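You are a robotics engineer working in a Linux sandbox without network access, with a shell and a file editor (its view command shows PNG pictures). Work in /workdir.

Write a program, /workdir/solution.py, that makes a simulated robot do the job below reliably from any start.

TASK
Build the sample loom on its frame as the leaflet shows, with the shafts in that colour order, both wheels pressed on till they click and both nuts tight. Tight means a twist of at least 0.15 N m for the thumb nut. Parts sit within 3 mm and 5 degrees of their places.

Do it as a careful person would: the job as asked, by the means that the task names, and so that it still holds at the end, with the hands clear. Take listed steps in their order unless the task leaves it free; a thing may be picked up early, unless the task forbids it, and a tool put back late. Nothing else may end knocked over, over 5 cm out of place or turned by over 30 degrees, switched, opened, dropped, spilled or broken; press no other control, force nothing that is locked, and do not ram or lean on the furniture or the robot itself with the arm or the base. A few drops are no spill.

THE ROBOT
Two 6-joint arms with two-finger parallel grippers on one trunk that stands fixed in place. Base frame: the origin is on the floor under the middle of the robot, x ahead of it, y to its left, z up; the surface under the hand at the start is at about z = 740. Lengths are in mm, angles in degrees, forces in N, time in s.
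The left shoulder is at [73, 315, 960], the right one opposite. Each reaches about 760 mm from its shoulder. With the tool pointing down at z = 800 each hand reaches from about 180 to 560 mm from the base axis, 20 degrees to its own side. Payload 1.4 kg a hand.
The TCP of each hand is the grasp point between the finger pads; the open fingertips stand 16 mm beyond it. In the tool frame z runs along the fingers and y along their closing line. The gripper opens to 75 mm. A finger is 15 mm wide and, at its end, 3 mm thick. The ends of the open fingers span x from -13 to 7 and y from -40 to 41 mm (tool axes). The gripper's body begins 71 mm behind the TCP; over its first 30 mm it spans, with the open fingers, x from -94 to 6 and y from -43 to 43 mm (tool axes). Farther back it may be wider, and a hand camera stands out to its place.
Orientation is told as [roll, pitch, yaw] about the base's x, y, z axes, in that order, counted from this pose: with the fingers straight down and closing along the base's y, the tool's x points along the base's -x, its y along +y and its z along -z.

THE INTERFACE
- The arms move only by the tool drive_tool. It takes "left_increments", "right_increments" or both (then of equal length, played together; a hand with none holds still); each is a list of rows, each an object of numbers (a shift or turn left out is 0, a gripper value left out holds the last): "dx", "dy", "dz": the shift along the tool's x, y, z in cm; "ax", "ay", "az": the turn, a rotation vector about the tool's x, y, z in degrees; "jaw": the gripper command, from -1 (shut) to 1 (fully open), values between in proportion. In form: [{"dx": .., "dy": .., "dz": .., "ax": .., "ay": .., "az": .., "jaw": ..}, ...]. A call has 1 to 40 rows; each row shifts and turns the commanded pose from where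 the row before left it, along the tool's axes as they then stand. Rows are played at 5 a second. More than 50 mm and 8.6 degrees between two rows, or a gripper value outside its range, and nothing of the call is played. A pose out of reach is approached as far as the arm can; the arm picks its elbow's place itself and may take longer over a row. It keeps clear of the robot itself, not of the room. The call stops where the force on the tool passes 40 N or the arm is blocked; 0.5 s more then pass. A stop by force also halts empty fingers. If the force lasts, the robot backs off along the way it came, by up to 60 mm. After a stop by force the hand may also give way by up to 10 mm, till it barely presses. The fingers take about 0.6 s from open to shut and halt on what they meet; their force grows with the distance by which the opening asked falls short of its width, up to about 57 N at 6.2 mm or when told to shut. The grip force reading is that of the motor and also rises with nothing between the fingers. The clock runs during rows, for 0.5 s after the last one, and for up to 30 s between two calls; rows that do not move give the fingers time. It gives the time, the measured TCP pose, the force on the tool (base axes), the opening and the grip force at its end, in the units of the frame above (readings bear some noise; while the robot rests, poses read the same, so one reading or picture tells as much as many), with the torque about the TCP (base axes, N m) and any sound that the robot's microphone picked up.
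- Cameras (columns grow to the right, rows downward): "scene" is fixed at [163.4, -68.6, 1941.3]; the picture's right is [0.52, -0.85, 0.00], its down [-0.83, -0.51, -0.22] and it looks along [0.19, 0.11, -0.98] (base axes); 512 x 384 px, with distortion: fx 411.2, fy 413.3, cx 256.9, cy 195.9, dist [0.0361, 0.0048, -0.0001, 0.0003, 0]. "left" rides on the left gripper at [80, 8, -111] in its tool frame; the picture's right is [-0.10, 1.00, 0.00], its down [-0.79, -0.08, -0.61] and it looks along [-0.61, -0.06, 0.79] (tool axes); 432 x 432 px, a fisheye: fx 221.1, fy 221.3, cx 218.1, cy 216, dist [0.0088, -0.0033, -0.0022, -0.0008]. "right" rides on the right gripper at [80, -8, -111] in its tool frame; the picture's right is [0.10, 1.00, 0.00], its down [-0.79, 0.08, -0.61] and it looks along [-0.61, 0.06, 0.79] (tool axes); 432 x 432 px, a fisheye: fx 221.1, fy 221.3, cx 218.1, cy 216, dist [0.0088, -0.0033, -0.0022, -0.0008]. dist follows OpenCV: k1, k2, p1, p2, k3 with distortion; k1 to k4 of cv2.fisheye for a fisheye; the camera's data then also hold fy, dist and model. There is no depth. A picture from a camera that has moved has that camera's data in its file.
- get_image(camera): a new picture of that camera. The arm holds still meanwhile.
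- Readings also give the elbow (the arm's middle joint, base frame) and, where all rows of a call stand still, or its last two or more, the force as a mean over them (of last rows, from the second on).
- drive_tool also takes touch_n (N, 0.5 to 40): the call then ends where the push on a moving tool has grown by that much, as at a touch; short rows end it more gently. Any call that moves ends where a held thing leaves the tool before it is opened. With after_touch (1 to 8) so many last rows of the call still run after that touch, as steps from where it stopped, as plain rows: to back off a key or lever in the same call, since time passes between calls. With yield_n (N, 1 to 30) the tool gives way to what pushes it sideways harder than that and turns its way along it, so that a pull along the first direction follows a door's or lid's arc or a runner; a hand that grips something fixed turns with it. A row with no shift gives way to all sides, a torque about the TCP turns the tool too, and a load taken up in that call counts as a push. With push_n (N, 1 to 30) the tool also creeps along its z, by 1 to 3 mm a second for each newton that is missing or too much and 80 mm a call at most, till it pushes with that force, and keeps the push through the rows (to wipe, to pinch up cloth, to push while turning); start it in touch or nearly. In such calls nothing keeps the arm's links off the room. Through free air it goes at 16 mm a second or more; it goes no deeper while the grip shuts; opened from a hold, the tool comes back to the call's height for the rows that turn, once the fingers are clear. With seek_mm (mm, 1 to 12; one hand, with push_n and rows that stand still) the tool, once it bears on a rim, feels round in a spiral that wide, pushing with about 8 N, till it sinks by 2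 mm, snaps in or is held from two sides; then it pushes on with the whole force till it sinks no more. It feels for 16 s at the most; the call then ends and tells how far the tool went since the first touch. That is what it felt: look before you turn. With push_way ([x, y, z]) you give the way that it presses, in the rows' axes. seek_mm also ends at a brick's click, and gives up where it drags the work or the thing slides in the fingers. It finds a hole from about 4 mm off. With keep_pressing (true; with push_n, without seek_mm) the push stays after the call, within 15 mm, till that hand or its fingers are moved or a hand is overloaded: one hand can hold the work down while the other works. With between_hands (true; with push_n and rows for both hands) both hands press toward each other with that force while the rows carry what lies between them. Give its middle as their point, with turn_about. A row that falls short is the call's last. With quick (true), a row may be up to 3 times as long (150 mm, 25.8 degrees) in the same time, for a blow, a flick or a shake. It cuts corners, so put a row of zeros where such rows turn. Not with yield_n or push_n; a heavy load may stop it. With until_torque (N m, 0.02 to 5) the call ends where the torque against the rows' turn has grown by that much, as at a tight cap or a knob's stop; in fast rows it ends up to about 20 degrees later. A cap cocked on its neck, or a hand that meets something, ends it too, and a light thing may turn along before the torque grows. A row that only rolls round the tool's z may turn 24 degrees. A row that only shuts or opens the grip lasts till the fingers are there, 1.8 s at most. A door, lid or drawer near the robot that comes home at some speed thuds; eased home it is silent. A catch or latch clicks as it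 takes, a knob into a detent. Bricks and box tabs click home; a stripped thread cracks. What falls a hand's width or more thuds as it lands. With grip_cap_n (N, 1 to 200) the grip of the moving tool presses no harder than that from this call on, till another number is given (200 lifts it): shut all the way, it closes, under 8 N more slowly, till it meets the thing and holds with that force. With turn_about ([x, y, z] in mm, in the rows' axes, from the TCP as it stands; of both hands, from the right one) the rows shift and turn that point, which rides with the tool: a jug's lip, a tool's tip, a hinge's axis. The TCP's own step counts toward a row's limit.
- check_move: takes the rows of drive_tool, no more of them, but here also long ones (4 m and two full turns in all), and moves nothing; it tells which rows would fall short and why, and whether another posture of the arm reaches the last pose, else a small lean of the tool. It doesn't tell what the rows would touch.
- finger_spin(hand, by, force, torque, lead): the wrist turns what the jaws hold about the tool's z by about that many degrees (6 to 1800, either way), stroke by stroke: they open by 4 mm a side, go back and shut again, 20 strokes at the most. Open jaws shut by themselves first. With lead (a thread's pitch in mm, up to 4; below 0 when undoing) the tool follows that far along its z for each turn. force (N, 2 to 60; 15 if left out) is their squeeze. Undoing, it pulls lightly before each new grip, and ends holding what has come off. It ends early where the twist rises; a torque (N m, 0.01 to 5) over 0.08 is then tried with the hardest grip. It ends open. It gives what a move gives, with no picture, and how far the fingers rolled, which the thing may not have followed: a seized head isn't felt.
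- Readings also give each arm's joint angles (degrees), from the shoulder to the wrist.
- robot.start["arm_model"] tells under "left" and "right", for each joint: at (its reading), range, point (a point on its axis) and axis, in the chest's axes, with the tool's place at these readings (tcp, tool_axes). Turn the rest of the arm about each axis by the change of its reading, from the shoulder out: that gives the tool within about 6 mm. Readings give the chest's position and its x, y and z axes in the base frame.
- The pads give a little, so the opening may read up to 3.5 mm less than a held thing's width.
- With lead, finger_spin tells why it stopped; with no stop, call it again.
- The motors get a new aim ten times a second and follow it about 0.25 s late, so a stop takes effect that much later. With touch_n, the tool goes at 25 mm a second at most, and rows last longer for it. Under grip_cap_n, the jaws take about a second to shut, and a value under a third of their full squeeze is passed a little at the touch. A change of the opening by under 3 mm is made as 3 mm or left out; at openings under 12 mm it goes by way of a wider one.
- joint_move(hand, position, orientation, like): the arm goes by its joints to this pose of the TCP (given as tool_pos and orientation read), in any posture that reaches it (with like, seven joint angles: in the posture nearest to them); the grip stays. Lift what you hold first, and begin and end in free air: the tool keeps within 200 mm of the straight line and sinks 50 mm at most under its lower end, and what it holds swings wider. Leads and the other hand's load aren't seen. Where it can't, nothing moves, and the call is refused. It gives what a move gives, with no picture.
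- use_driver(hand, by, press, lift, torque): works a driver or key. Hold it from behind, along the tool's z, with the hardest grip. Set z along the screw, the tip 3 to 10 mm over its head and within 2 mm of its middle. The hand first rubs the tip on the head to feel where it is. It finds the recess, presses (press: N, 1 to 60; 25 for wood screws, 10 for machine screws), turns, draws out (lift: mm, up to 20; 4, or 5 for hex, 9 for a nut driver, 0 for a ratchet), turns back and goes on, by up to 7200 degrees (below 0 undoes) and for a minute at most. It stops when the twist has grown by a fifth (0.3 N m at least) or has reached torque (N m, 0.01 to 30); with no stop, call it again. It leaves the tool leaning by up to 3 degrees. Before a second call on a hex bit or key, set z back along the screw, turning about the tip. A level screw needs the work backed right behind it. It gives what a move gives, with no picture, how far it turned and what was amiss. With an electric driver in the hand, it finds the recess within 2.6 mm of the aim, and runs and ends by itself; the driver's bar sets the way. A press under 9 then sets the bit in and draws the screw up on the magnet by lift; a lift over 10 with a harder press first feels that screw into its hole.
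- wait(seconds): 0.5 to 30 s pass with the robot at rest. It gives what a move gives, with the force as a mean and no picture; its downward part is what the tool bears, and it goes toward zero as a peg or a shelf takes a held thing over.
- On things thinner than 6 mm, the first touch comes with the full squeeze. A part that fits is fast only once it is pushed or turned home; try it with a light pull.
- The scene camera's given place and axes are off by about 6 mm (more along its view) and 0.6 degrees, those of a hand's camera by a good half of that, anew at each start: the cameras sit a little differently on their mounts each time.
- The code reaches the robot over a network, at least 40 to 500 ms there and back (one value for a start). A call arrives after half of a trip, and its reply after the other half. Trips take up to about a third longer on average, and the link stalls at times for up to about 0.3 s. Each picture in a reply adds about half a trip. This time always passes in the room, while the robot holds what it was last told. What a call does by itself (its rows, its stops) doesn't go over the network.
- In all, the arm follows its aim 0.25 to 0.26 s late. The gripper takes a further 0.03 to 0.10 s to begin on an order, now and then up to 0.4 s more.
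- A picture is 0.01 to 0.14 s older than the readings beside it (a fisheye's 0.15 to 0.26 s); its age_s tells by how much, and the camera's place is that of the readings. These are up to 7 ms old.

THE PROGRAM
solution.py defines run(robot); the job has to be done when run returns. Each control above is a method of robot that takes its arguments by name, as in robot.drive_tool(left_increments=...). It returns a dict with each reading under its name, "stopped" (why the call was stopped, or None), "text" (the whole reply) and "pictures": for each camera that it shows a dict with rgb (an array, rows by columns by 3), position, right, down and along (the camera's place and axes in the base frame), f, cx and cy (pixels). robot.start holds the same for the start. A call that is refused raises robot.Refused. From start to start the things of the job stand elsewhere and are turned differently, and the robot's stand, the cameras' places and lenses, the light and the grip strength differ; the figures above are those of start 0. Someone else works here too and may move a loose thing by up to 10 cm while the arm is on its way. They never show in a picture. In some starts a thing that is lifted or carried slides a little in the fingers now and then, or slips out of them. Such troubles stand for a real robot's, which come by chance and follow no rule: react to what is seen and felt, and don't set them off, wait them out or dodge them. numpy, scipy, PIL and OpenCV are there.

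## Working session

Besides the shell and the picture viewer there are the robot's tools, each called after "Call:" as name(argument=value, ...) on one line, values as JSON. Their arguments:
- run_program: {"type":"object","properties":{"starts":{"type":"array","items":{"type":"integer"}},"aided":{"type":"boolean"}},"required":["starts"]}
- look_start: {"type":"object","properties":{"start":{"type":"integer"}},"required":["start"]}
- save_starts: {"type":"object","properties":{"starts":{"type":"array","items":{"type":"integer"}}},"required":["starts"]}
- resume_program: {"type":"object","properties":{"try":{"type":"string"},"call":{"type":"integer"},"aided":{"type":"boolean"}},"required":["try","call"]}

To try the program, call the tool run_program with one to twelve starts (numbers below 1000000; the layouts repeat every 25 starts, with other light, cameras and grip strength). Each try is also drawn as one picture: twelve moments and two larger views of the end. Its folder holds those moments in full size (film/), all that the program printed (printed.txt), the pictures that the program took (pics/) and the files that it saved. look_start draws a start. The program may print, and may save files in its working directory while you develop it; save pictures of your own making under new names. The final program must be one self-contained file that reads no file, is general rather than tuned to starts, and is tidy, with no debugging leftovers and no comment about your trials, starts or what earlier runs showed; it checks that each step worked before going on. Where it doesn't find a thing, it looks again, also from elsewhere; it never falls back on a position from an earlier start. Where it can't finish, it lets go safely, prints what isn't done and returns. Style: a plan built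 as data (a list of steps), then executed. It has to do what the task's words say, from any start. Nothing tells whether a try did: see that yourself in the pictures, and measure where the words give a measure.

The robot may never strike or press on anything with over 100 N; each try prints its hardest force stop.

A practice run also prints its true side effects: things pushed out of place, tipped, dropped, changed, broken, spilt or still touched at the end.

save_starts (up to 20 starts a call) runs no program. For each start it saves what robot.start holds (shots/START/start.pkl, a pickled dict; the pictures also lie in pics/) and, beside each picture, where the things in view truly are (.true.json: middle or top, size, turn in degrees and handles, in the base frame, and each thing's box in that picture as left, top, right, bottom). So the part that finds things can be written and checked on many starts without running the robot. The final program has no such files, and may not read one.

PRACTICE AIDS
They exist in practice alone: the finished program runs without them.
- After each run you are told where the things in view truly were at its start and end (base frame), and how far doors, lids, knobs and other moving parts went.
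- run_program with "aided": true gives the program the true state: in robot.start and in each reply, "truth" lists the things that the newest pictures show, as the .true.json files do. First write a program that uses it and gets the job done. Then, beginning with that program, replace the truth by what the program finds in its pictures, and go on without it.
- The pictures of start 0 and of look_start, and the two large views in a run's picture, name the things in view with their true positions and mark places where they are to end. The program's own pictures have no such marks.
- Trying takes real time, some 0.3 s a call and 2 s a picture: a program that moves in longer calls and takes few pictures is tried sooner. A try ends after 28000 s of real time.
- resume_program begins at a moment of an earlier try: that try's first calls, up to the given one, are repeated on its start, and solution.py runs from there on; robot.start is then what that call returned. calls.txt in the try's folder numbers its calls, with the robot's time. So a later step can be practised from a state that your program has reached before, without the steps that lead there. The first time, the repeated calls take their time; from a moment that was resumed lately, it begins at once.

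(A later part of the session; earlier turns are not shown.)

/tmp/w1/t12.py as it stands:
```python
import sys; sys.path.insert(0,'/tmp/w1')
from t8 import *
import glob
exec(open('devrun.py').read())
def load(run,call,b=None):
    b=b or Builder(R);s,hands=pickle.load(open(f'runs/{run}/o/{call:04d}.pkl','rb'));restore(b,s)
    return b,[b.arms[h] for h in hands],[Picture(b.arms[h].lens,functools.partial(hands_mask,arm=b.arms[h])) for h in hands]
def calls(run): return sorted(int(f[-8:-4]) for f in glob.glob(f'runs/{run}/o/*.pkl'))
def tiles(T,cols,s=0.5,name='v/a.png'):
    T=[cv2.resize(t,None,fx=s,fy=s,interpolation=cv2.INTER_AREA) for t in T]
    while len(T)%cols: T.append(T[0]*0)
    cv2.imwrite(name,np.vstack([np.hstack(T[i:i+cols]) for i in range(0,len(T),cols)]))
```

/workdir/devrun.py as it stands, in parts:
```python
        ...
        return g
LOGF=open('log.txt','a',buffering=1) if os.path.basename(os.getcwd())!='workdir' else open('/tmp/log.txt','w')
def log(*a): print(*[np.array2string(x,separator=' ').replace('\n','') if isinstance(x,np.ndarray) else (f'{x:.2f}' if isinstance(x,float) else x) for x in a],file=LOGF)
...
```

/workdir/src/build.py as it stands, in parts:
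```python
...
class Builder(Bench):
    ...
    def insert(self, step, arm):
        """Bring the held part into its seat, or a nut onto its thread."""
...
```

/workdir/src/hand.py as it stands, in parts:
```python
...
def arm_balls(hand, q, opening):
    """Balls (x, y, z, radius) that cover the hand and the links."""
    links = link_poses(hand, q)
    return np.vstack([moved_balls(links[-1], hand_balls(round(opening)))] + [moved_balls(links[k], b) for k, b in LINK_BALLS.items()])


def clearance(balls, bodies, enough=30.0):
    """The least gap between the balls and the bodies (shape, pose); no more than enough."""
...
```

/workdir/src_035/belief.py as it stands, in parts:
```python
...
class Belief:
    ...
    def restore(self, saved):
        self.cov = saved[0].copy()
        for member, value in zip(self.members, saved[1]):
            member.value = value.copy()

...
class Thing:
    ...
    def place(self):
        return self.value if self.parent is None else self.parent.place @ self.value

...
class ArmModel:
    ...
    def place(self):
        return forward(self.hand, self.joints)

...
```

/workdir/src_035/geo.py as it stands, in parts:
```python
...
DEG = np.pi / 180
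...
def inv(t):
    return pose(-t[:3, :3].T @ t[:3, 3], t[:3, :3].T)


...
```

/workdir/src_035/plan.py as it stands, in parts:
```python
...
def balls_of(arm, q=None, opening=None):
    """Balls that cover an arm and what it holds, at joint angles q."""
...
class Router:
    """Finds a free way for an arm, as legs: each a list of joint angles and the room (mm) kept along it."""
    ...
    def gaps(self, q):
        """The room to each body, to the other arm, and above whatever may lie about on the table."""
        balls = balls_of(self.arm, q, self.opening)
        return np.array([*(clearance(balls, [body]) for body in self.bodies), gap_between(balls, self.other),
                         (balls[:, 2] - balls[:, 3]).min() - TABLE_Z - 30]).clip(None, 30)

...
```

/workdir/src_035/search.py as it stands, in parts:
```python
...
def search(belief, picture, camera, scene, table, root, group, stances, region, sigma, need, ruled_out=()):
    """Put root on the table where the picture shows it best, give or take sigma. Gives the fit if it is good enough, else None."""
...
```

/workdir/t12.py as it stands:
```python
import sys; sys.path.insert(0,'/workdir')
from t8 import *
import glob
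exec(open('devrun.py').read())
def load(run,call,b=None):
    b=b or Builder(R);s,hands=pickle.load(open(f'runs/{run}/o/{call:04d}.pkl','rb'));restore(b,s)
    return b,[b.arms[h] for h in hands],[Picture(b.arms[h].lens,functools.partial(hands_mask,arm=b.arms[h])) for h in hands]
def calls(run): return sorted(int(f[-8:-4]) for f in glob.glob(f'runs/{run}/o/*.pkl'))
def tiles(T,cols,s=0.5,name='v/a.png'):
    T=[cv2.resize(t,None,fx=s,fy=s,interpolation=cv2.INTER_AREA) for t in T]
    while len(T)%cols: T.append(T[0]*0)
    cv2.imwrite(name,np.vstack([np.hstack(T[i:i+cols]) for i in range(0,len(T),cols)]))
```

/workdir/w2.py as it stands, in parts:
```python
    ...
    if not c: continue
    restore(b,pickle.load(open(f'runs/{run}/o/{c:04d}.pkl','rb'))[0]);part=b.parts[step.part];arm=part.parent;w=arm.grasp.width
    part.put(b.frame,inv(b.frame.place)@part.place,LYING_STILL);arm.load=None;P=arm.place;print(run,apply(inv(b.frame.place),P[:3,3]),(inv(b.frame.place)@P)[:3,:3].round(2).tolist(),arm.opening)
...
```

Call:
run_program(starts=[402,403,404,406,407,408,411,417,421,423])

```text
start 402: the program ran to its end; ended at 3603 s after 1614 calls; force stops 0; side effects: none; picture: runs/036_start402/film.png
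truly, at the start (base frame, mm): heddle shaft middle [375.0, 220.0, 846.0], turned -92.0 degrees; heddle shaft middle [417.0, 218.0, 846.0], turned -92.0 degrees; heddle shaft middle [459.0, 216.0, 846.0], turned -92.0 degrees; heddle shaft middle [501.0, 214.0, 846.0], turned -92.0 degrees; reed middle [333.0, 222.0, 798.0], turned -92.0 degrees; castle post middle [582.0, 299.0, 848.0], turned -92.0 degrees; beater arm middle [580.0, 244.0, 818.0], turned -92.0 degrees; castle post middle [575.0, 134.0, 848.0], turned 88.0 degrees; beater arm middle [578.0, 189.0, 818.0], turned 88.0 degrees; apron roller middle [341.0, -437.0, 767.0], turned 180.0 degrees; cross beam middle [456.0, -430.0, 757.0], turned -90.0 degrees; apron roller middle [401.0, -437.0, 767.0], turned 180.0 degrees; cross beam middle [508.0, -430.0, 757.0], turned -90.0 degrees; beater cap middle [561.0, -430.0, 765.0], turned -90.0 degrees; castle top middle [634.0, -430.0, 764.0], turned -90.0 degrees; ratchet wheel middle [348.0, 81.0, 772.0], turned -2.0 degrees
truly, at the end (base frame, mm): heddle shaft middle [473.0, -101.0, 909.0], turned -90.0 degrees; heddle shaft middle [491.0, -101.0, 909.0], turned -90.0 degrees; heddle shaft middle [509.0, -101.0, 909.0], turned -90.0 degrees; heddle shaft middle [527.0, -101.0, 909.0], turned -90.0 degrees; reed middle [412.0, -101.0, 861.0], turned -90.0 degrees; castle post middle [500.0, 13.0, 888.0], turned -90.0 degrees; beater arm middle [413.0, 13.0, 857.0], turned -89.0 degrees; castle post middle [500.0, -213.0, 888.0], turned 90.0 degrees; beater arm middle [412.0, -213.0, 857.0], turned 90.0 degrees; apron roller middle [370.0, -110.0, 798.0], turned 0.0 degrees; cross beam middle [333.0, -101.0, 849.0], turned 90.0 degrees; apron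 roller middle [590.0, -107.0, 798.0], turned 0.0 degrees; cross beam middle [631.0, -100.0, 849.0], turned -90.0 degrees; beater cap middle [412.0, -100.0, 927.0], turned -90.0 degrees; castle top middle [500.0, -100.0, 966.0], turned -90.0 degrees; ratchet wheel middle [370.0, -239.0, 798.0], turned 0.0 degrees
Trouble with the back wheel: found no place for the left arm to look from.
Trouble with the back beam: it does not sit in its place.
Trouble with the reed: the jaws did not get round it.
Trouble with the beater cap: it slipped out of the right hand.
UNDONE {}

start 403: the program ran to its end; ended at 1657 s after 758 calls; force stops 0; side effects: none; picture: runs/036_start403/film.png
truly, at the start (base frame, mm): heddle shaft middle [326.0, 240.0, 846.0], turned -91.0 degrees; heddle shaft middle [368.0, 239.0, 846.0], turned -91.0 degrees; heddle shaft middle [410.0, 238.0, 846.0], turned -91.0 degrees; heddle shaft middle [452.0, 238.0, 846.0], turned -91.0 degrees; reed middle [284.0, 240.0, 798.0], turned -91.0 degrees; castle post middle [531.0, 324.0, 848.0], turned -91.0 degrees; beater arm middle [531.0, 269.0, 818.0], turned -91.0 degrees; castle post middle [529.0, 159.0, 848.0], turned 89.0 degrees; beater arm middle [530.0, 214.0, 818.0], turned 89.0 degrees; apron roller middle [289.0, -451.0, 767.0], turned -180.0 degrees; cross beam middle [404.0, -445.0, 757.0], turned -90.0 degrees; apron roller middle [349.0, -451.0, 767.0], turned -180.0 degrees; cross beam middle [456.0, -445.0, 757.0], turned -90.0 degrees; beater cap middle [509.0, -445.0, 765.0], turned -90.0 degrees; castle top middle [582.0, -445.0, 764.0], turned -90.0 degrees; ratchet wheel middle [303.0, 100.0, 772.0], turned -1.0 degrees
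truly, at the end (base frame, mm): heddle shaft middle [326.0, 240.0, 846.0], turned -91.0 degrees; heddle shaft middle [368.0, 239.0, 846.0], turned -91.0 degrees; heddle shaft middle [410.0, 238.0, 846.0], turned -91.0 degrees; heddle shaft middle [452.0, 238.0, 846.0], turned -91.0 degrees; reed middle [284.0, 240.0, 798.0], turned -91.0 degrees; castle post middle [531.0, 324.0, 848.0], turned -91.0 degrees; beater arm middle [531.0, 269.0, 818.0], turned -91.0 degrees; castle post middle [529.0, 159.0, 848.0], turned 89.0 degrees; beater arm middle [530.0, 214.0, 818.0], turned 89.0 degrees; apron roller middle [334.0, -111.0, 798.0], turned 180.0 degrees; cross beam middle [404.0, -445.0, 757.0], turned -90.0 degrees; apron roller middle [554.0, -113.0, 798.0], turned 0.0 degrees; cross beam middle [595.0, -106.0, 849.0], turned 90.0 degrees; beater cap middle [509.0, -445.0, 765.0], turned -90.0 degrees; castle top middle [582.0, -445.0, 764.0], turned -90.0 degrees; ratchet wheel middle [333.0, -239.0, 798.0], turned 180.0 degrees
Trouble with the back beam: it does not sit in its place.
Trouble with the back beam: the jaws did not get round it.
Trouble with the back beam: the jaws did not get round it.
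Trouble with the back beam: the jaws did not get round it.
Trouble with the back beam: it does not sit in its place.
Trouble with the back beam: it does not sit in its place.
Trouble with the back beam: the jaws did not get round it.
UNDONE {'back beam': 'the jaws did not get round it', 'front beam': 'not begun', 'left post': 'not begun', 'right post': 'not begun', 'blue shaft': 'not begun', 'green shaft': 'not begun', 'yellow shaft': 'not begun', 'red shaft': 'not begun', 'castle top': 'not begun', 'right nut': 'not begun', 'left nut': 'not begun', 'left beater arm': 'not begun', 'right beater arm': 'not begun', 'reed': 'not begun', 'beater cap': 'not begun'}

start 404: the program ran to its end; ended at 3084 s after 1372 calls; force stops 0; side effects: none; picture: runs/036_start404/film.png
truly, at the start (base frame, mm): heddle shaft middle [266.0, 227.0, 846.0], turned -91.0 degrees; heddle shaft middle [308.0, 226.0, 846.0], turned -91.0 degrees; heddle shaft middle [350.0, 225.0, 846.0], turned -91.0 degrees; heddle shaft middle [392.0, 223.0, 846.0], turned -91.0 degrees; reed middle [224.0, 228.0, 798.0], turned -91.0 degrees; castle post middle [472.0, 310.0, 848.0], turned -91.0 degrees; beater arm middle [471.0, 255.0, 818.0], turned -91.0 degrees; castle post middle [468.0, 145.0, 848.0], turned 89.0 degrees; beater arm middle [470.0, 200.0, 818.0], turned 89.0 degrees; apron roller middle [241.0, -437.0, 767.0], turned 180.0 degrees; cross beam middle [356.0, -430.0, 757.0], turned -90.0 degrees; apron roller middle [301.0, -437.0, 767.0], turned 180.0 degrees; cross beam middle [408.0, -430.0, 757.0], turned -90.0 degrees; beater cap middle [461.0, -430.0, 765.0], turned -90.0 degrees; castle top middle [534.0, -430.0, 764.0], turned -90.0 degrees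; ratchet wheel middle [242.0, 87.0, 772.0], turned -1.0 degrees
truly, at the end (base frame, mm): heddle shaft middle [373.0, -100.0, 909.0], turned -90.0 degrees; heddle shaft middle [391.0, -100.0, 909.0], turned -90.0 degrees; heddle shaft middle [409.0, -100.0, 909.0], turned -90.0 degrees; heddle shaft middle [427.0, -100.0, 909.0], turned -90.0 degrees; reed middle [312.0, -100.0, 861.0], turned -90.0 degrees; castle post middle [400.0, 13.0, 888.0], turned -91.0 degrees; beater arm middle [312.0, 13.0, 857.0], turned -90.0 degrees; castle post middle [400.0, -213.0, 888.0], turned 90.0 degrees; beater arm middle [312.0, -213.0, 857.0], turned 89.0 degrees; apron roller middle [270.0, -107.0, 798.0], turned 180.0 degrees; cross beam middle [233.0, -100.0, 849.0], turned 90.0 degrees; apron roller middle [490.0, -107.0, 798.0], turned 0.0 degrees; cross beam middle [531.0, -101.0, 849.0], turned -90.0 degrees; beater cap middle [312.0, -101.0, 927.0], turned -90.0 degrees; castle top middle [399.0, -99.0, 966.0], turned -90.0 degrees; ratchet wheel middle [270.0, -236.0, 798.0], turned 0.0 degrees
Trouble with the front roller: it would not go in.
Trouble with the right post: found no free way for the right arm.
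UNDONE {}

start 406: the program ran to its end; ended at 3183 s after 1476 calls; force stops 0; side effects: none; picture: runs/036_start406/film.png
truly, at the start (base frame, mm): heddle shaft middle [324.0, 279.0, 846.0], turned -90.0 degrees; heddle shaft middle [366.0, 280.0, 846.0], turned -90.0 degrees; heddle shaft middle [408.0, 280.0, 846.0], turned -90.0 degrees; heddle shaft middle [450.0, 280.0, 846.0], turned -90.0 degrees; reed middle [282.0, 279.0, 798.0], turned -90.0 degrees; castle post middle [528.0, 369.0, 848.0], turned -90.0 degrees; beater arm middle [528.0, 314.0, 818.0], turned -90.0 degrees; castle post middle [529.0, 204.0, 848.0], turned 90.0 degrees; beater arm middle [528.0, 259.0, 818.0], turned 90.0 degrees; apron roller middle [291.0, -386.0, 767.0], turned -180.0 degrees; cross beam middle [406.0, -380.0, 757.0], turned -90.0 degrees; apron roller middle [351.0, -386.0, 767.0], turned -180.0 degrees; cross beam middle [469.0, -393.0, 757.0], turned 88.0 degrees; beater cap middle [511.0, -380.0, 765.0], turned -90.0 degrees; castle top middle [584.0, -380.0, 764.0], turned -90.0 degrees; ratchet wheel middle [304.0, 139.0, 772.0], turned 0.0 degrees
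truly, at the end (base frame, mm): heddle shaft middle [423.0, -50.0, 909.0], turned -90.0 degrees; heddle shaft middle [441.0, -50.0, 909.0], turned -90.0 degrees; heddle shaft middle [459.0, -50.0, 909.0], turned -90.0 degrees; heddle shaft middle [477.0, -50.0, 909.0], turned -90.0 degrees; reed middle [282.0, 279.0, 798.0], turned -90.0 degrees; castle post middle [450.0, 63.0, 887.0], turned -91.0 degrees; beater arm middle [340.0, 93.0, 753.0], turned -91.0 degrees; castle post middle [450.0, -163.0, 887.0], turned 90.0 degrees; beater arm middle [528.0, 259.0, 818.0], turned 90.0 degrees; apron roller middle [319.0, -57.0, 798.0], turned 0.0 degrees; cross beam middle [283.0, -50.0, 849.0], turned 90.0 degrees; apron roller middle [539.0, -57.0, 798.0], turned 0.0 degrees; cross beam middle [581.0, -49.0, 849.0], turned 90.0 degrees; beater cap middle [511.0, -380.0, 765.0], turned -90.0 degrees; castle top middle [450.0, -50.0, 966.0], turned -90.0 degrees; ratchet wheel middle [319.0, -186.0, 798.0], turned 0.0 degrees
Trouble with the back beam: it does not sit in its place.
Trouble with the left beater arm: it slipped out of the left hand.
Trouble with the left beater arm: did not find it.
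Trouble with the left beater arm: found no way to take hold of it.
Trouble with the left beater arm: found no way to take hold of it.
Trouble with the left beater arm: found no way to take hold of it.
Trouble with the left beater arm: found no way to take hold of it.
UNDONE {'left beater arm': 'found no way to take hold of it', 'right beater arm': 'not begun', 'reed': 'not begun', 'beater cap': 'not begun'}

start 407: the program ran to its end; ended at 2614 s after 1348 calls; force stops 0; side effects: none; picture: runs/036_start407/film.png
truly, at the start (base frame, mm): heddle shaft middle [313.0, 166.0, 846.0], turned -89.0 degrees; heddle shaft middle [355.0, 167.0, 846.0], turned -89.0 degrees; heddle shaft middle [397.0, 168.0, 846.0], turned -89.0 degrees; heddle shaft middle [439.0, 168.0, 846.0], turned -89.0 degrees; reed middle [271.0, 166.0, 798.0], turned -89.0 degrees; castle post middle [516.0, 257.0, 848.0], turned -89.0 degrees; beater arm middle [517.0, 202.0, 818.0], turned -89.0 degrees; castle post middle [518.0, 92.0, 848.0], turned 91.0 degrees; beater arm middle [517.0, 147.0, 818.0], turned 91.0 degrees; apron roller middle [291.0, -487.0, 767.0], turned 180.0 degrees; cross beam middle [406.0, -480.0, 757.0], turned -90.0 degrees; apron roller middle [351.0, -487.0, 767.0], turned 180.0 degrees; cross beam middle [458.0, -480.0, 757.0], turned -90.0 degrees; beater cap middle [511.0, -480.0, 765.0], turned -90.0 degrees; castle top middle [584.0, -480.0, 764.0], turned -90.0 degrees; ratchet wheel middle [294.0, 26.0, 772.0], turned 1.0 degrees
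truly, at the end (base frame, mm): heddle shaft middle [422.0, -150.0, 909.0], turned -90.0 degrees; heddle shaft middle [440.0, -149.0, 909.0], turned -90.0 degrees; heddle shaft middle [458.0, -150.0, 909.0], turned -90.0 degrees; heddle shaft middle [476.0, -150.0, 909.0], turned -90.0 degrees; reed middle [362.0, -150.0, 861.0], turned -90.0 degrees; castle post middle [449.0, -37.0, 888.0], turned -90.0 degrees; beater arm middle [362.0, -37.0, 857.0], turned -90.0 degrees; castle post middle [450.0, -263.0, 888.0], turned 90.0 degrees; beater arm middle [362.0, -263.0, 857.0], turned 90.0 degrees; apron roller middle [319.0, -158.0, 798.0], turned 0.0 degrees; cross beam middle [283.0, -150.0, 849.0], turned 90.0 degrees; apron roller middle [540.0, -157.0, 798.0], turned 0.0 degrees; cross beam middle [580.0, -150.0, 849.0], turned 90.0 degrees; beater cap middle [361.0, -150.0, 927.0], turned -90.0 degrees; castle top middle [450.0, -150.0, 966.0], turned -89.0 degrees; ratchet wheel middle [320.0, -286.0, 798.0], turned -180.0 degrees
Trouble with the right nut: found no free way for the right arm.
UNDONE {}

start 408: the program ran to its end; ended at 2745 s after 1403 calls; force stops 0; side effects: none; picture: runs/036_start408/film.png
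truly, at the start (base frame, mm): heddle shaft middle [323.0, 267.0, 846.0], turned -89.0 degrees; heddle shaft middle [365.0, 268.0, 846.0], turned -89.0 degrees; heddle shaft middle [407.0, 268.0, 846.0], turned -89.0 degrees; heddle shaft middle [449.0, 269.0, 846.0], turned -89.0 degrees; reed middle [281.0, 267.0, 798.0], turned -89.0 degrees; castle post middle [526.0, 358.0, 848.0], turned -89.0 degrees; beater arm middle [526.0, 303.0, 818.0], turned -89.0 degrees; castle post middle [528.0, 193.0, 848.0], turned 91.0 degrees; beater arm middle [527.0, 248.0, 818.0], turned 91.0 degrees; apron roller middle [291.0, -387.0, 767.0], turned 180.0 degrees; cross beam middle [406.0, -380.0, 757.0], turned -90.0 degrees; apron roller middle [351.0, -387.0, 767.0], turned 180.0 degrees; cross beam middle [458.0, -380.0, 757.0], turned -90.0 degrees; beater cap middle [511.0, -380.0, 765.0], turned -90.0 degrees; castle top middle [584.0, -380.0, 764.0], turned -90.0 degrees; ratchet wheel middle [304.0, 127.0, 772.0], turned 1.0 degrees
truly, at the end (base frame, mm): heddle shaft middle [423.0, -51.0, 909.0], turned -90.0 degrees; heddle shaft middle [441.0, -51.0, 909.0], turned -90.0 degrees; heddle shaft middle [459.0, -51.0, 909.0], turned -90.0 degrees; heddle shaft middle [477.0, -51.0, 909.0], turned -90.0 degrees; reed middle [362.0, -50.0, 861.0], turned -90.0 degrees; castle post middle [450.0, 63.0, 888.0], turned -91.0 degrees; beater arm middle [362.0, 63.0, 857.0], turned -90.0 degrees; castle post middle [450.0, -163.0, 888.0], turned 90.0 degrees; beater arm middle [362.0, -164.0, 857.0], turned 90.0 degrees; apron roller middle [319.0, -58.0, 798.0], turned 0.0 degrees; cross beam middle [283.0, -50.0, 849.0], turned -90.0 degrees; apron roller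 middle [540.0, -57.0, 798.0], turned 0.0 degrees; cross beam middle [581.0, -50.0, 849.0], turned 90.0 degrees; beater cap middle [361.0, -50.0, 927.0], turned -90.0 degrees; castle top middle [449.0, -51.0, 966.0], turned -90.0 degrees; ratchet wheel middle [319.0, -186.0, 798.0], turned 0.0 degrees
Trouble with the blue shaft: found no free way for the left arm.
UNDONE {}

start 411: the program ran to its end; ended at 898 s after 422 calls; force stops 0; side effects: none; picture: runs/036_start411/film.png
truly, at the start (base frame, mm): heddle shaft middle [384.0, 174.0, 846.0], turned -91.0 degrees; heddle shaft middle [426.0, 174.0, 846.0], turned -91.0 degrees; heddle shaft middle [468.0, 173.0, 846.0], turned -91.0 degrees; heddle shaft middle [510.0, 173.0, 846.0], turned -91.0 degrees; reed middle [342.0, 174.0, 798.0], turned -91.0 degrees; castle post middle [589.0, 260.0, 848.0], turned -91.0 degrees; beater arm middle [588.0, 205.0, 818.0], turned -91.0 degrees; castle post middle [587.0, 95.0, 848.0], turned 89.0 degrees; beater arm middle [588.0, 150.0, 818.0], turned 89.0 degrees; apron roller middle [341.0, -486.0, 767.0], turned -180.0 degrees; cross beam middle [456.0, -480.0, 757.0], turned -90.0 degrees; apron roller middle [401.0, -486.0, 767.0], turned -180.0 degrees; cross beam middle [508.0, -480.0, 757.0], turned -90.0 degrees; beater cap middle [561.0, -480.0, 765.0], turned -90.0 degrees; castle top middle [634.0, -480.0, 764.0], turned -90.0 degrees; ratchet wheel middle [362.0, 34.0, 772.0], turned -1.0 degrees
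truly, at the end (base frame, mm): heddle shaft middle [384.0, 174.0, 846.0], turned -91.0 degrees; heddle shaft middle [426.0, 174.0, 846.0], turned -91.0 degrees; heddle shaft middle [468.0, 173.0, 846.0], turned -91.0 degrees; heddle shaft middle [510.0, 173.0, 846.0], turned -91.0 degrees; reed middle [342.0, 174.0, 798.0], turned -91.0 degrees; castle post middle [589.0, 260.0, 848.0], turned -91.0 degrees; beater arm middle [588.0, 205.0, 818.0], turned -91.0 degrees; castle post middle [587.0, 95.0, 848.0], turned 89.0 degrees; beater arm middle [588.0, 150.0, 818.0], turned 89.0 degrees; apron roller middle [370.0, -158.0, 798.0], turned 0.0 degrees; cross beam middle [456.0, -480.0, 757.0], turned -90.0 degrees; apron roller middle [590.0, -157.0, 798.0], turned 0.0 degrees; cross beam middle [631.0, -150.0, 849.0], turned 90.0 degrees; beater cap middle [561.0, -480.0, 765.0], turned -90.0 degrees; castle top middle [634.0, -480.0, 764.0], turned -90.0 degrees; ratchet wheel middle [370.0, -287.0, 798.0], turned 0.0 degrees
Trouble with the back roller: it slipped out of the right hand.
Trouble with the front beam: found no free way for the left arm.
Trouble with the front beam: found no free way for the left arm.
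Trouble with the front beam: found no free way for the left arm.
Trouble with the front beam: found no free way for the left arm.
UNDONE {'front beam': 'found no free way for the left arm', 'left post': 'not begun', 'right post': 'not begun', 'blue shaft': 'not begun', 'green shaft': 'not begun', 'yellow shaft': 'not begun', 'red shaft': 'not begun', 'castle top': 'not begun', 'right nut': 'not begun', 'left nut': 'not begun', 'left beater arm': 'not begun', 'right beater arm': 'not begun', 'reed': 'not begun', 'beater cap': 'not begun'}

start 417: the program ran to its end; ended at 2609 s after 1152 calls; force stops 0; side effects: none; picture: runs/036_start417/film.png
truly, at the start (base frame, mm): heddle shaft middle [404.0, 210.0, 846.0], turned -90.0 degrees; heddle shaft middle [446.0, 210.0, 846.0], turned -90.0 degrees; heddle shaft middle [488.0, 210.0, 846.0], turned -90.0 degrees; heddle shaft middle [530.0, 210.0, 846.0], turned -90.0 degrees; reed middle [362.0, 210.0, 798.0], turned -90.0 degrees; castle post middle [608.0, 298.0, 848.0], turned -90.0 degrees; beater arm middle [608.0, 243.0, 818.0], turned -90.0 degrees; castle post middle [608.0, 133.0, 848.0], turned 90.0 degrees; beater arm middle [608.0, 188.0, 818.0], turned 90.0 degrees; apron roller middle [337.0, -442.0, 767.0], turned 179.0 degrees; cross beam middle [453.0, -437.0, 757.0], turned -91.0 degrees; apron roller middle [397.0, -442.0, 767.0], turned 179.0 degrees; cross beam middle [517.0, -440.0, 757.0], turned -89.0 degrees; beater cap middle [557.0, -438.0, 765.0], turned -91.0 degrees; castle top middle [630.0, -439.0, 764.0], turned -91.0 degrees; ratchet wheel middle [384.0, 70.0, 772.0], turned 0.0 degrees
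truly, at the end (base frame, mm): heddle shaft middle [482.0, -104.0, 909.0], turned -90.0 degrees; heddle shaft middle [500.0, -103.0, 909.0], turned -90.0 degrees; heddle shaft middle [518.0, -104.0, 909.0], turned -90.0 degrees; heddle shaft middle [536.0, -103.0, 909.0], turned -90.0 degrees; reed middle [362.0, 210.0, 798.0], turned -90.0 degrees; castle post middle [508.0, 9.0, 887.0], turned -90.0 degrees; beater arm middle [608.0, 243.0, 818.0], turned -90.0 degrees; castle post middle [509.0, -216.0, 887.0], turned 90.0 degrees; beater arm middle [608.0, 188.0, 818.0], turned 90.0 degrees; apron roller middle [378.0, -114.0, 798.0], turned -180.0 degrees; cross beam middle [341.0, -105.0, 849.0], turned 90.0 degrees; apron roller middle [598.0, -110.0, 798.0], turned 0.0 degrees; cross beam middle [640.0, -103.0, 849.0], turned -90.0 degrees; beater cap middle [557.0, -438.0, 765.0], turned -91.0 degrees; castle top middle [510.0, -103.0, 966.0], turned -90.0 degrees; ratchet wheel middle [379.0, -243.0, 798.0], turned -180.0 degrees
Trouble with the back beam: it would not go in.
Trouble with the back beam: it does not sit in its place.
Trouble with the back beam: the jaws did not get round it.
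Trouble with the back beam: found no free way for the left arm.
Trouble with the back beam: it does not sit in its place.
Trouble with the front beam: found no free way for the right arm.
Trouble with the yellow shaft: found no free way for the left arm.
Trouble with the right nut: found no free way for the right arm.
Trouble with the right nut: found no free way for the right arm.
Trouble with the right nut: found no free way for the right arm.
Trouble with the right nut: found no free way for the right arm.
UNDONE {'right nut': 'found no free way for the right arm', 'left nut': 'not begun', 'left beater arm': 'not begun', 'right beater arm': 'not begun', 'reed': 'not begun', 'beater cap': 'not begun'}

start 421: the program ran to its end; ended at 1178 s after 572 calls; force stops 0; side effects: sl post is still touched; picture: runs/036_start421/film.png
truly, at the start (base frame, mm): heddle shaft middle [334.0, 172.0, 846.0], turned -90.0 degrees; heddle shaft middle [376.0, 172.0, 846.0], turned -90.0 degrees; heddle shaft middle [418.0, 172.0, 846.0], turned -90.0 degrees; heddle shaft middle [460.0, 172.0, 846.0], turned -90.0 degrees; reed middle [292.0, 172.0, 798.0], turned -90.0 degrees; castle post middle [538.0, 261.0, 848.0], turned -90.0 degrees; beater arm middle [538.0, 206.0, 818.0], turned -90.0 degrees; castle post middle [538.0, 96.0, 848.0], turned 90.0 degrees; beater arm middle [538.0, 151.0, 818.0], turned 90.0 degrees; apron roller middle [291.0, -487.0, 767.0], turned 180.0 degrees; cross beam middle [406.0, -480.0, 757.0], turned -90.0 degrees; apron roller middle [351.0, -487.0, 767.0], turned 180.0 degrees; cross beam middle [458.0, -480.0, 757.0], turned -90.0 degrees; beater cap middle [511.0, -480.0, 765.0], turned -90.0 degrees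; castle top middle [670.0, -460.0, 756.0], turned -5.0 degrees; ratchet wheel middle [314.0, 32.0, 772.0], turned 0.0 degrees
truly, at the end (base frame, mm): heddle shaft middle [329.0, 177.0, 846.0], turned -90.0 degrees; heddle shaft middle [376.0, 172.0, 846.0], turned -90.0 degrees; heddle shaft middle [418.0, 172.0, 846.0], turned -90.0 degrees; heddle shaft middle [460.0, 172.0, 846.0], turned -90.0 degrees; reed middle [292.0, 172.0, 798.0], turned -90.0 degrees; castle post middle [450.0, -37.0, 887.0], turned -90.0 degrees; beater arm middle [538.0, 206.0, 818.0], turned -90.0 degrees; castle post middle [537.0, 93.0, 886.0], turned 90.0 degrees; beater arm middle [538.0, 151.0, 818.0], turned 90.0 degrees; apron roller middle [319.0, -157.0, 798.0], turned 180.0 degrees; cross beam middle [283.0, -151.0, 849.0], turned 90.0 degrees; apron roller middle [540.0, -157.0, 798.0], turned 0.0 degrees; cross beam middle [581.0, -150.0, 849.0], turned -90.0 degrees; beater cap middle [511.0, -480.0, 765.0], turned -90.0 degrees; castle top middle [670.0, -460.0, 756.0], turned -5.0 degrees; ratchet wheel middle [319.0, -286.0, 798.0], turned 0.0 degrees
Trouble with the front roller: it slipped out of the right hand.
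Trouble with the back beam: it slipped out of the right hand.
Trouble with the right post: found no free way for the right arm.
Trouble with the right post: found no free way for the right arm.
Trouble with the right post: found no free way for the right arm.
Trouble with the right post: found no free way for the right arm.
Trouble with the right post: found no free way for the right arm.
Trouble with the right post: found no free way for the right arm.
Trouble with the right post: found no place to lay it down.
Trouble with the right post: found no place to lay it down.
Trouble with the right post: found no place to lay it down.
Trouble with the right post: found no place to lay it down.
UNDONE {'right post': 'found no free way for the right arm', 'blue shaft': 'not begun', 'green shaft': 'not begun', 'yellow shaft': 'not begun', 'red shaft': 'not begun', 'castle top': 'not begun', 'right nut': 'not begun', 'left nut': 'not begun', 'left beater arm': 'not begun', 'right beater arm': 'not begun', 'reed': 'not begun', 'beater cap': 'not begun'}

start 423: the program ran to its end; ended at 1692 s after 813 calls; force stops 0; side effects: none; picture: runs/036_start423/film.png
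truly, at the start (base frame, mm): heddle shaft middle [381.0, 220.0, 846.0], turned -90.0 degrees; heddle shaft middle [423.0, 219.0, 846.0], turned -90.0 degrees; heddle shaft middle [465.0, 219.0, 846.0], turned -90.0 degrees; heddle shaft middle [507.0, 219.0, 846.0], turned -90.0 degrees; reed middle [339.0, 220.0, 798.0], turned -90.0 degrees; castle post middle [586.0, 307.0, 848.0], turned -90.0 degrees; beater arm middle [585.0, 252.0, 818.0], turned -90.0 degrees; castle post middle [585.0, 142.0, 848.0], turned 90.0 degrees; beater arm middle [585.0, 197.0, 818.0], turned 90.0 degrees; apron roller middle [341.0, -437.0, 767.0], turned 180.0 degrees; cross beam middle [456.0, -430.0, 757.0], turned -90.0 degrees; apron roller middle [401.0, -437.0, 767.0], turned 180.0 degrees; cross beam middle [508.0, -430.0, 757.0], turned -90.0 degrees; beater cap middle [561.0, -430.0, 765.0], turned -90.0 degrees; castle top middle [634.0, -430.0, 764.0], turned -90.0 degrees; ratchet wheel middle [360.0, 80.0, 772.0], turned 0.0 degrees
truly, at the end (base frame, mm): heddle shaft middle [381.0, 220.0, 846.0], turned -90.0 degrees; heddle shaft middle [423.0, 219.0, 846.0], turned -90.0 degrees; heddle shaft middle [465.0, 219.0, 846.0], turned -90.0 degrees; heddle shaft middle [507.0, 219.0, 846.0], turned -90.0 degrees; reed middle [339.0, 220.0, 798.0], turned -90.0 degrees; castle post middle [586.0, 307.0, 848.0], turned -90.0 degrees; beater arm middle [585.0, 252.0, 818.0], turned -90.0 degrees; castle post middle [585.0, 142.0, 848.0], turned 90.0 degrees; beater arm middle [585.0, 197.0, 818.0], turned 90.0 degrees; apron roller middle [370.0, -107.0, 798.0], turned -180.0 degrees; cross beam middle [456.0, -430.0, 757.0], turned -90.0 degrees; apron roller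 middle [589.0, -107.0, 798.0], turned 0.0 degrees; cross beam middle [528.0, 397.0, 749.0], turned -168.0 degrees; beater cap middle [561.0, -430.0, 765.0], turned -90.0 degrees; castle top middle [634.0, -430.0, 764.0], turned -90.0 degrees; ratchet wheel middle [370.0, -236.0, 798.0], turned -180.0 degrees
Trouble with the back beam: it does not sit in its place.
Trouble with the back beam: it is not where it was.
Trouble with the back beam: it would not go in.
Trouble with the back beam: a move is out of the right arm's reach.
Trouble with the back beam: the right hand does not hold it.
Trouble with the back beam: the right hand does not hold it.
Trouble with the back beam: a move is out of the right arm's reach.
Trouble with the back beam: it would not go in.
Trouble with the back beam: the right hand does not hold it.
UNDONE {'back beam': 'the right hand does not hold it', 'front beam': 'not begun', 'left post': 'not begun', 'right post': 'not begun', 'blue shaft': 'not begun', 'green shaft': 'not begun', 'yellow shaft': 'not begun', 'red shaft': 'not begun', 'castle top': 'not begun', 'right nut': 'not begun', 'left nut': 'not begun', 'left beater arm': 'not begun', 'right beater arm': 'not begun', 'reed': 'not begun', 'beater cap': 'not begun'}
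```

```bash
cd /workdir; for s in 402 403 404 406 407 408 411 417 421 423; do echo "## $s"; awk '/=== back beam/,/=== front beam/' runs/036_start$s/log.txt | grep "chain\| out \|seated\|TROUBLE\|held up\|glided\| at " | awk '/seated/{print;exit}{print}' | tail -6 | cut -c1-130; done; cat > /tmp/a.py <<'EOF'
import sys; sys.path.insert(0,'/workdir')
from t12 import *
import re
np.set_printoptions(precision=1)
b=Builder(R)
for run in sorted(glob.glob('runs/036_*')):
    L=open(run+'/log.txt').read();L=L[L.index('=== back beam'):];c2=int(re.search(r'(\d+) +\d+s seated',L).group(1));run=run[5:];cs=calls(run);c1=cs[cs.index(c2)-1]
    for c in (c1,c2):
        st,hs=pickle.load(open(f'runs/{run}/o/{c:04d}.pkl','rb'));restore(b,st);a=b.arms[hs[0]]
        t=inv(b.frame.place)@a.place
        bodies=b.bodies(b.parts['back beam'])
        B=balls_of(a)[:len(arm_balls('left',a.joints,a.opening))]
        print(run[-3:],c,a.hand,t[:3,3],t[:3,2],'open',round(a.opening,1),'q',a.q/DEG,'cmd-q',(a.known_command-a.q)/DEG,'fing',round(clearance(B[:-48],bodies),1),'palm',round(clearance(B[-48:-15],bodies),1),'links',round(clearance(B[-15:],bodies),1))
EOF
OMP_NUM_THREADS=1 python3 /tmp/a.py
```

```text
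## 402
 370   835s    at [[ 0.1 -2.8] [ 0.7 -2.8]] [22.1 22.5] [-0.   0.1 -0.1  0.1 -0.1 -0.2]
 374   840s    at [[-1.  -1.1] [-0.8 -1.1]] [21.6 21.7] [-0.1  0.1 -0.2  0.  -0.2 -0.3]
 377   853s glided [[ 0.9 -0.8  0. ] [-0.8 -0.8  0. ]] [ 0.9 -0.2]
 380   854s    at [[ 1.  -0.3] [ 0.6 -0.3]] [1.3 0.1] [-0.1  0.1 -0.2  0.  -0.2 -0.3]
 382   858s out [ -0.   0. -40.] -8.97
 386   862s seated? [[ 3.3 -1.   0. ] [ 3.  -1.   0. ]] [11.  11.6] 188.05 0.64
## 403
 372   694s    at [[ 0.6 -0.4] [ 1.7 -0.4]] [0.4 2.1] [ 0.   0.1 -0.2  0.1  0.1 -0.1]
 373   696s glided [[ 0.7 -0.6  0. ] [ 1.6 -0.6  0. ]] [0.6 1.7]
 376   696s    at [[ 1.  -0.4] [ 1.6 -0.4]] [-0.4  0.7] [ 0.   0.1 -0.2  0.1  0.1 -0.1]
 378   699s out [ -0.  -0. -40.] -8.15
 379   701s out [ -0.  -0. -16.] 5.55
 383   704s seated? [[  0.1  -1.9   0. ] [-17.1  -1.3   0. ]] [2.7 6.2] 159.03 0.62
## 404
 369   805s    at [[ 0.9 -2.9] [-0.6 -2.9]] [21.1 21.2] [ 0.1 -0.  -0.4  0.1  0.1 -0. ]
 373   811s    at [[-1.2 -0.6] [-1.  -0.6]] [21.4 21.3] [ 0.1  0.2 -0.9  0.3  0.   0. ]
 376   824s glided [[ 0.4 -0.6  0. ] [ 0.5 -0.6  0. ]] [-0.9 -0.6]
 379   825s    at [[ 0.2 -0.6] [ 0.2 -0.6]] [-0.7 -0.2] [ 0.1  0.2 -0.9  0.3  0.   0. ]
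 381   830s out [  0.   0. -32.] -8.07
 385   833s seated? [[ 0.1 -0.5  0. ] [ 0.2 -0.5  0. ]] [-0.7 -0.1] 181.64 0.88
## 406
 390   773s    at [[0.9 0.8] [0.2 0.8]] [20.9 21.8] [ 0.1 -0.1 -0.3  0.6  0.2 -0. ]
 393   784s glided [[ 0.1 -0.8  0. ] [-0.5 -0.8  0. ]] [-0.3 -0.4]
 396   786s    at [[0.3 0.1] [1.  0.1]] [0.1 0.1] [ 0.1 -0.1 -0.3  0.6  0.2 -0. ]
 398   788s out [  0.  -0. -40.] -7.14
 399   790s out [ -0.1   2.8 -15.8] 5.08
 403   794s seated? [[ 5.  -0.3  0. ] [ 1.5 -0.2  0. ]] [ 3.3 -0.2] 119.07 0.72
## 407
 395   742s    at [[0.4 0.4] [0.5 0.4]] [19.5 21.6] [ 0.1 -0.2  0.   0.3 -0.1 -0.1]
 398   753s glided [[ 0.9 -0.5  0. ] [-0.3 -0.5  0. ]] [-1.4 -1.1]
 401   754s    at [[ 0.7 -0.3] [ 1.3 -0.3]] [-1.1 -0.2] [ 0.1 -0.2  0.   0.3 -0.1 -0.1]
 403   757s out [  0.   0. -40.] -8.75
 404   759s out [  0.3 -11.4 -21.1] -0.46
 408   762s seated? [[0.6 0.6 0. ] [0.5 0.6 0. ]] [-0.8 -0.4] 152.58 0.94
## 408
 349   682s chain left c=0.0 p=[ 6. -2.  9.] z=[-1. -0. -0.] y=[-0.  0.  1.] |
 361   706s    at [[-0.8  1.2] [ 0.9  1.2]] [20.8 21.6] [ 0.  -0.1 -0.   0.2 -0.1 -0.2]
 364   718s glided [[ 0.5 -0.7  0. ] [-0.1 -0.7  0. ]] [-0.6 -0.7]
 367   719s    at [[0.4 0.3] [1.1 0.3]] [-0.2  0.4] [ 0.  -0.1 -0.   0.2 -0.1 -0.2]
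 369   722s out [ -0.  -0. -40.] -8.81
 373   725s seated? [[ 0.1  0.3  0. ] [-0.   0.3  0. ]] [ 0.1 -0.2] 104.37 0.85
## 411
 399   818s glided [[ 1.1 -0.8  0. ] [-0.7 -0.8  0. ]] [-0.4 -0.6]
 402   819s    at [[ 0.1 -0.5] [ 1.  -0.5]] [-0.5 -0.1] [-0.   0.2 -0.7  0.4  0.  -0.1]
 404   822s out [ -0.   0. -40.] -7.55
 405   825s out [  0.2  -7.6 -14.1] 5.92
 406   827s out [0. 0. 0.] 14
 409   828s seated? [[-0.2  0.3  0. ] [-0.1  0.3  0. ]] [0.2 0.1] 124.03 0.93
## 417
 443  1011s    at [[0.6 0. ] [0.9 0. ]] [22.7 23. ] [-0.   0.  -0.   0.2 -0.1  0.1]
 446  1023s glided [[ 2.  -0.4  0. ] [ 0.6 -0.4  0. ]] [1.4 1.6]
 449  1025s    at [[ 1.3 -0.3] [ 1.2 -0.3]] [1.1 1.3] [-0.   0.  -0.   0.2 -0.1  0.1]
 451  1028s out [ -0.   0. -32.] -8.79
 452  1030s out [  0.6 -28.3 -14.9] 1.22
 456  1034s seated? [[  0.4  -5.7   0. ] [-14.5  -5.1   0. ]] [ 3.3 -2.5] 152.30 0.41
## 421
 429   829s glided [[-0.  -0.2  0. ] [-0.7 -0.1  0. ]] [0.7 2.7]
 430   830s glided [[ 0.3  0.2  0. ] [-0.2  0.2  0. ]] [-0.   0.8]
 433   831s    at [[0.6 0.5] [0.5 0.5]] [-0.1  0.9] [-0.   0.1 -0.7  0.8 -0.1 -0.1]
 435   833s out [ -0.   0. -40.] -8.83
 436   835s out [-0.1  1.4 -7.9] 8.54
 440   838s seated? [[1.5 0.2 0. ] [0.2 0.2 0. ]] [-0.1  0.5] 166.96 0.90
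## 423
 380   742s    at [[0.4 0.2] [0.3 0.2]] [21.7 21.3] [-0.  -0.  -0.2  0.4 -0.   0.1]
 382   747s glided [[ 0.5 -0.   0. ] [ 0.4 -0.   0. ]] [-0.3  0.8]
 385   748s    at [[ 0.4 -0.3] [ 0.8 -0.3]] [0.1 0.9] [-0.  -0.  -0.2  0.4 -0.   0.1]
 387   751s out [ -0.   0. -40.] -8.79
 388   753s out [  0.1  -2.8 -15.8] 3.96
 392   756s seated? [[  3.3   3.3   0. ] [-10.8   3.9   0. ]] [2.9 9. ] 138.44 0.61
402 380 left [144.9   0.6 109.8] [1.  0.2 0. ] open 17.4 q [ 44.2  81.3  57.5 -45.3 145.6  93.2] cmd-q [ 0.1  1.5 -1.5 -2.   0.6 -0. ] fing 6.4 palm 7.4 links 10.3
402 386 left [114.6  -1.  127.7] [1.  0.2 0. ] open 25.5 q [ 46.8  75.5  68.3 -52.8 148.9  93.6] cmd-q [ 0.9  1.1  0.8 -0.5  0.3  0.1] fing 24.2 palm 26.0 links 13.4
403 376 left [145.2  -3.8 110.5] [1.  0.2 0. ] open 17.7 q [ 49.2  73.3  76.3 -59.1 149.6  90.1] cmd-q [-0.  -0.8  1.   0.6 -0.5  0.8] fing 6.7 palm 8.8 links 11.6
403 383 left [112.1  -3.5 128.1] [1.  0.2 0. ] open 25.5 q [ 52.6  69.   83.4 -64.1 155.8  90.9] cmd-q [ 1.   0.2  1.2 -2.3  0.2 -0.4] fing 30.0 palm 28.4 links 15.7
404 379 right [149.3   2.  117.8] [-0. -0. -1.] open 21.4 q [ 19.4  56.1  49.   73.1  91.9 112.7] cmd-q [ 0.1 -0.2  0.7 -0.8 -0.5  0.2] fing 30.0 palm 30.0 links 16.1
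404 385 right [146.4   0.4 148.6] [-0. -0. -1.] open 38.4 q [ 19.2  55.7  42.9  79.9  92.  112.7] cmd-q [ 0.   1.4 -1.9  1.  -0.   0. ] fing 30.0 palm 30.0 links 15.9
406 396 left [144.9   3.5 109.4] [ 1. -0.  0.] open 17.7 q [ 48.   73.7  76.3 -60.8 137.6 -87.3] cmd-q [-0.1  0.8 -0.9 -1.   0.3  0. ] fing 5.7 palm 8.4 links 11.9
406 403 left [105.3  10.3 128.4] [1. 0. 0.] open 25.5 q [ 51.4  67.9  87.4 -69.9 142.3 -87.1] cmd-q [ 0.5  0.1  1.  -0.8  0.3 -0.2] fing 21.6 palm 17.0 links 13.3
407 401 left [145.7  -2.5 108.5] [ 1.   0.2 -0. ] open 17.4 q [ 51.1  81.9  56.6 -46.1 150.4  90. ] cmd-q [ 0.   1.1 -1.1 -1.7  0.6  0.1] fing 5.4 palm 6.8 links 10.3
407 408 left [104.6   0.2 121.3] [1.  0.2 0. ] open 25.5 q [ 54.9  75.   69.8 -53.2 155.6  90.9] cmd-q [ 0.5 -0.8  0.5 -1.5  0.4 -0.2] fing 22.4 palm 20.9 links 9.8
408 367 left [143.5   1.7 109.5] [ 1. -0.  0.] open 17.5 q [ 47.8  76.5  69.8 -52.7 137.8 -93.9] cmd-q [-0.   0.8 -0.8 -1.2  0.1 -0.1] fing 7.5 palm 6.6 links 11.8
408 373 left [113.3   6.7 123.9] [1. 0. 0.] open 28.6 q [ 50.4  71.3  79.6 -59.7 141.  -93.4] cmd-q [ 1.1  1.2  1.  -1.   0.4 -0.2] fing 15.8 palm 15.7 links 12.6
411 402 left [147.9  -3.1 109.5] [1.  0.2 0. ] open 17.6 q [ 48.3  90.8  37.1 -39.8 147.7  89.2] cmd-q [ 0.1  0.8 -0.9 -0.   0.6  0.6] fing 4.3 palm 7.0 links 9.7
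411 409 left [104.   -6.7 130.8] [1.  0.2 0. ] open 25.4 q [ 52.1  80.4  57.1 -52.5 151.8  89.2] cmd-q [ 0.4 -0.2 -0.4  0.4  0.8  0.1] fing 29.8 palm 28.4 links 7.2
417 449 left [144.7  -2.5 111. ] [1.  0.1 0. ] open 17.6 q [ 43.2  78.9  64.3 -53.8 137.8  87.9] cmd-q [ 0.2  0.9 -0.8 -1.3  0.6  0.8] fing 7.1 palm 7.8 links 5.5
417 456 left [109.1   3.4 132.7] [1.  0.1 0. ] open 28.6 q [ 45.7  69.9  78.8 -59.3 141.6  87.7] cmd-q [ 0.3 -1.4  0.1 -0.4  0.  -0. ] fing 20.1 palm 23.2 links 13.6
421 433 left [145.5   2.6 109.9] [ 1.  -0.2  0. ] open 17.6 q [ 52.5  88.4  42.3 -38.7 131.7 -91.1] cmd-q [ 0.   1.3 -1.5  0.8  0.2  0.1] fing 6.1 palm 7.4 links 12.9
421 440 left [107.8  14.2 128.8] [ 1.  -0.2  0.1] open 25.6 q [ 55.1  78.3  62.8 -53.1 134.9 -91. ] cmd-q [ 0.4  0.1  0.4 -0.2  0.4 -0.1] fing 30.0 palm 15.9 links 12.6
423 385 left [146.3  -4.4 109.9] [1.  0.2 0. ] open 17.6 q [ 43.8  79.7  62.6 -54.6 141.   89.4] cmd-q [ 0.2  0.8 -0.8 -1.1  0.3  0.2] fing 5.2 palm 7.4 links 9.5
423 392 left [111.2  -2.3 129.2] [1.  0.2 0. ] open 25.5 q [ 46.9  73.5  74.1 -62.5 146.   89.2] cmd-q [ 0.8 -0.1  1.  -1.4  0.3  0.2] fing 27.4 palm 27.1 links 14.4
```

```bash
cd /workdir && cat > /tmp/b.py <<'EOF'
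import sys; sys.path.insert(0,'/workdir')
from t12 import *
import re
b=Builder(R)
for run in ('036_start411','036_start417','036_start421','036_start407','036_start408','036_start404'):
    L=open('runs/'+run+'/log.txt').read().split('\n');k=[i for i,l in enumerate(L) if 'no free way' in l][-1 if run[-3:]=='417' else 0]
    print('\n'.join(l[:140] for l in L[k-3:k+1]));c=int(L[k].split()[0]);hand='left' if 'left arm' in L[k] else 'right'
    fs=sorted((int(re.search(r'(\d+)\.pkl',f).group(1)),f) for f in glob.glob(f'runs/{run}/o/*.pkl')+glob.glob(f'runs/{run}/cp_*.pkl'));n,f=[x for x in fs if x[0]<=c][-1]
    st=pickle.load(open(f,'rb'));restore(b,st[0] if isinstance(st,tuple) else st);a=b.arms[hand]
    g=Router(a,b.bodies(),None,b.rng).gaps(a.joints);print('  ',run,n,c,hand,a.q/DEG,a.place[:3,3],'gaps',g[g<30],np.flatnonzero(g<30)-len(g),'load',a.load and a.load.kind,'other',a.other.place[:3,3])
EOF
OMP_NUM_THREADS=1 python3 /tmp/b.py
```

```text
 409   828s seated? [[-0.2  0.3  0. ] [-0.1  0.3  0. ]] [0.2 0.1] 124.03 0.93
=== front beam call 409 t 828 real 1394 cpu 107 joi 18/24/17 dri 208/912/716 wai 77/129/95 get 106/184/0
 409   828s chain right c=6.2 p=[ 0.  2. 19.] z=[ 0.  0. -1.] y=[ 1. -0.  0.] |
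 409   828s TROUBLE found no free way for the left arm
   036_start411 409 409 left [ 52.1  80.4  57.1 -52.5 151.8  89.2] [ 591.6 -140.6  862.3] gaps [ 7.2 16.1 17.3 24.3] [-25 -23 -21  -3] load None other [ 560.6  -66.7 1028.5]
1149  2602s out [ 0.  0. -8.] 13.04
   >> jump right [-1.  -0.6  0.1]
=== end call 1152 t 2608 real 4212 cpu 294 joi 44/52/45 dri 620/3008/2293 wai 202/355/271 get 286/460/0
UNDONE {'right nut': 'found no free way for the right arm', 'left nut': 'not begun', 'left beater arm': 'not begun', 'right beater arm': 'noTraceback (most recent call last):
  File "/tmp/b.py", line 7, in <module>
    print('\n'.join(l[:140] for l in L[k-3:k+1]));c=int(L[k].split()[0]);hand='left' if 'left arm' in L[k] else 'right'
                                                    ~~~^^^^^^^^^^^^^^^^^
ValueError: invalid literal for int() with base 10: 'UNDONE'
```

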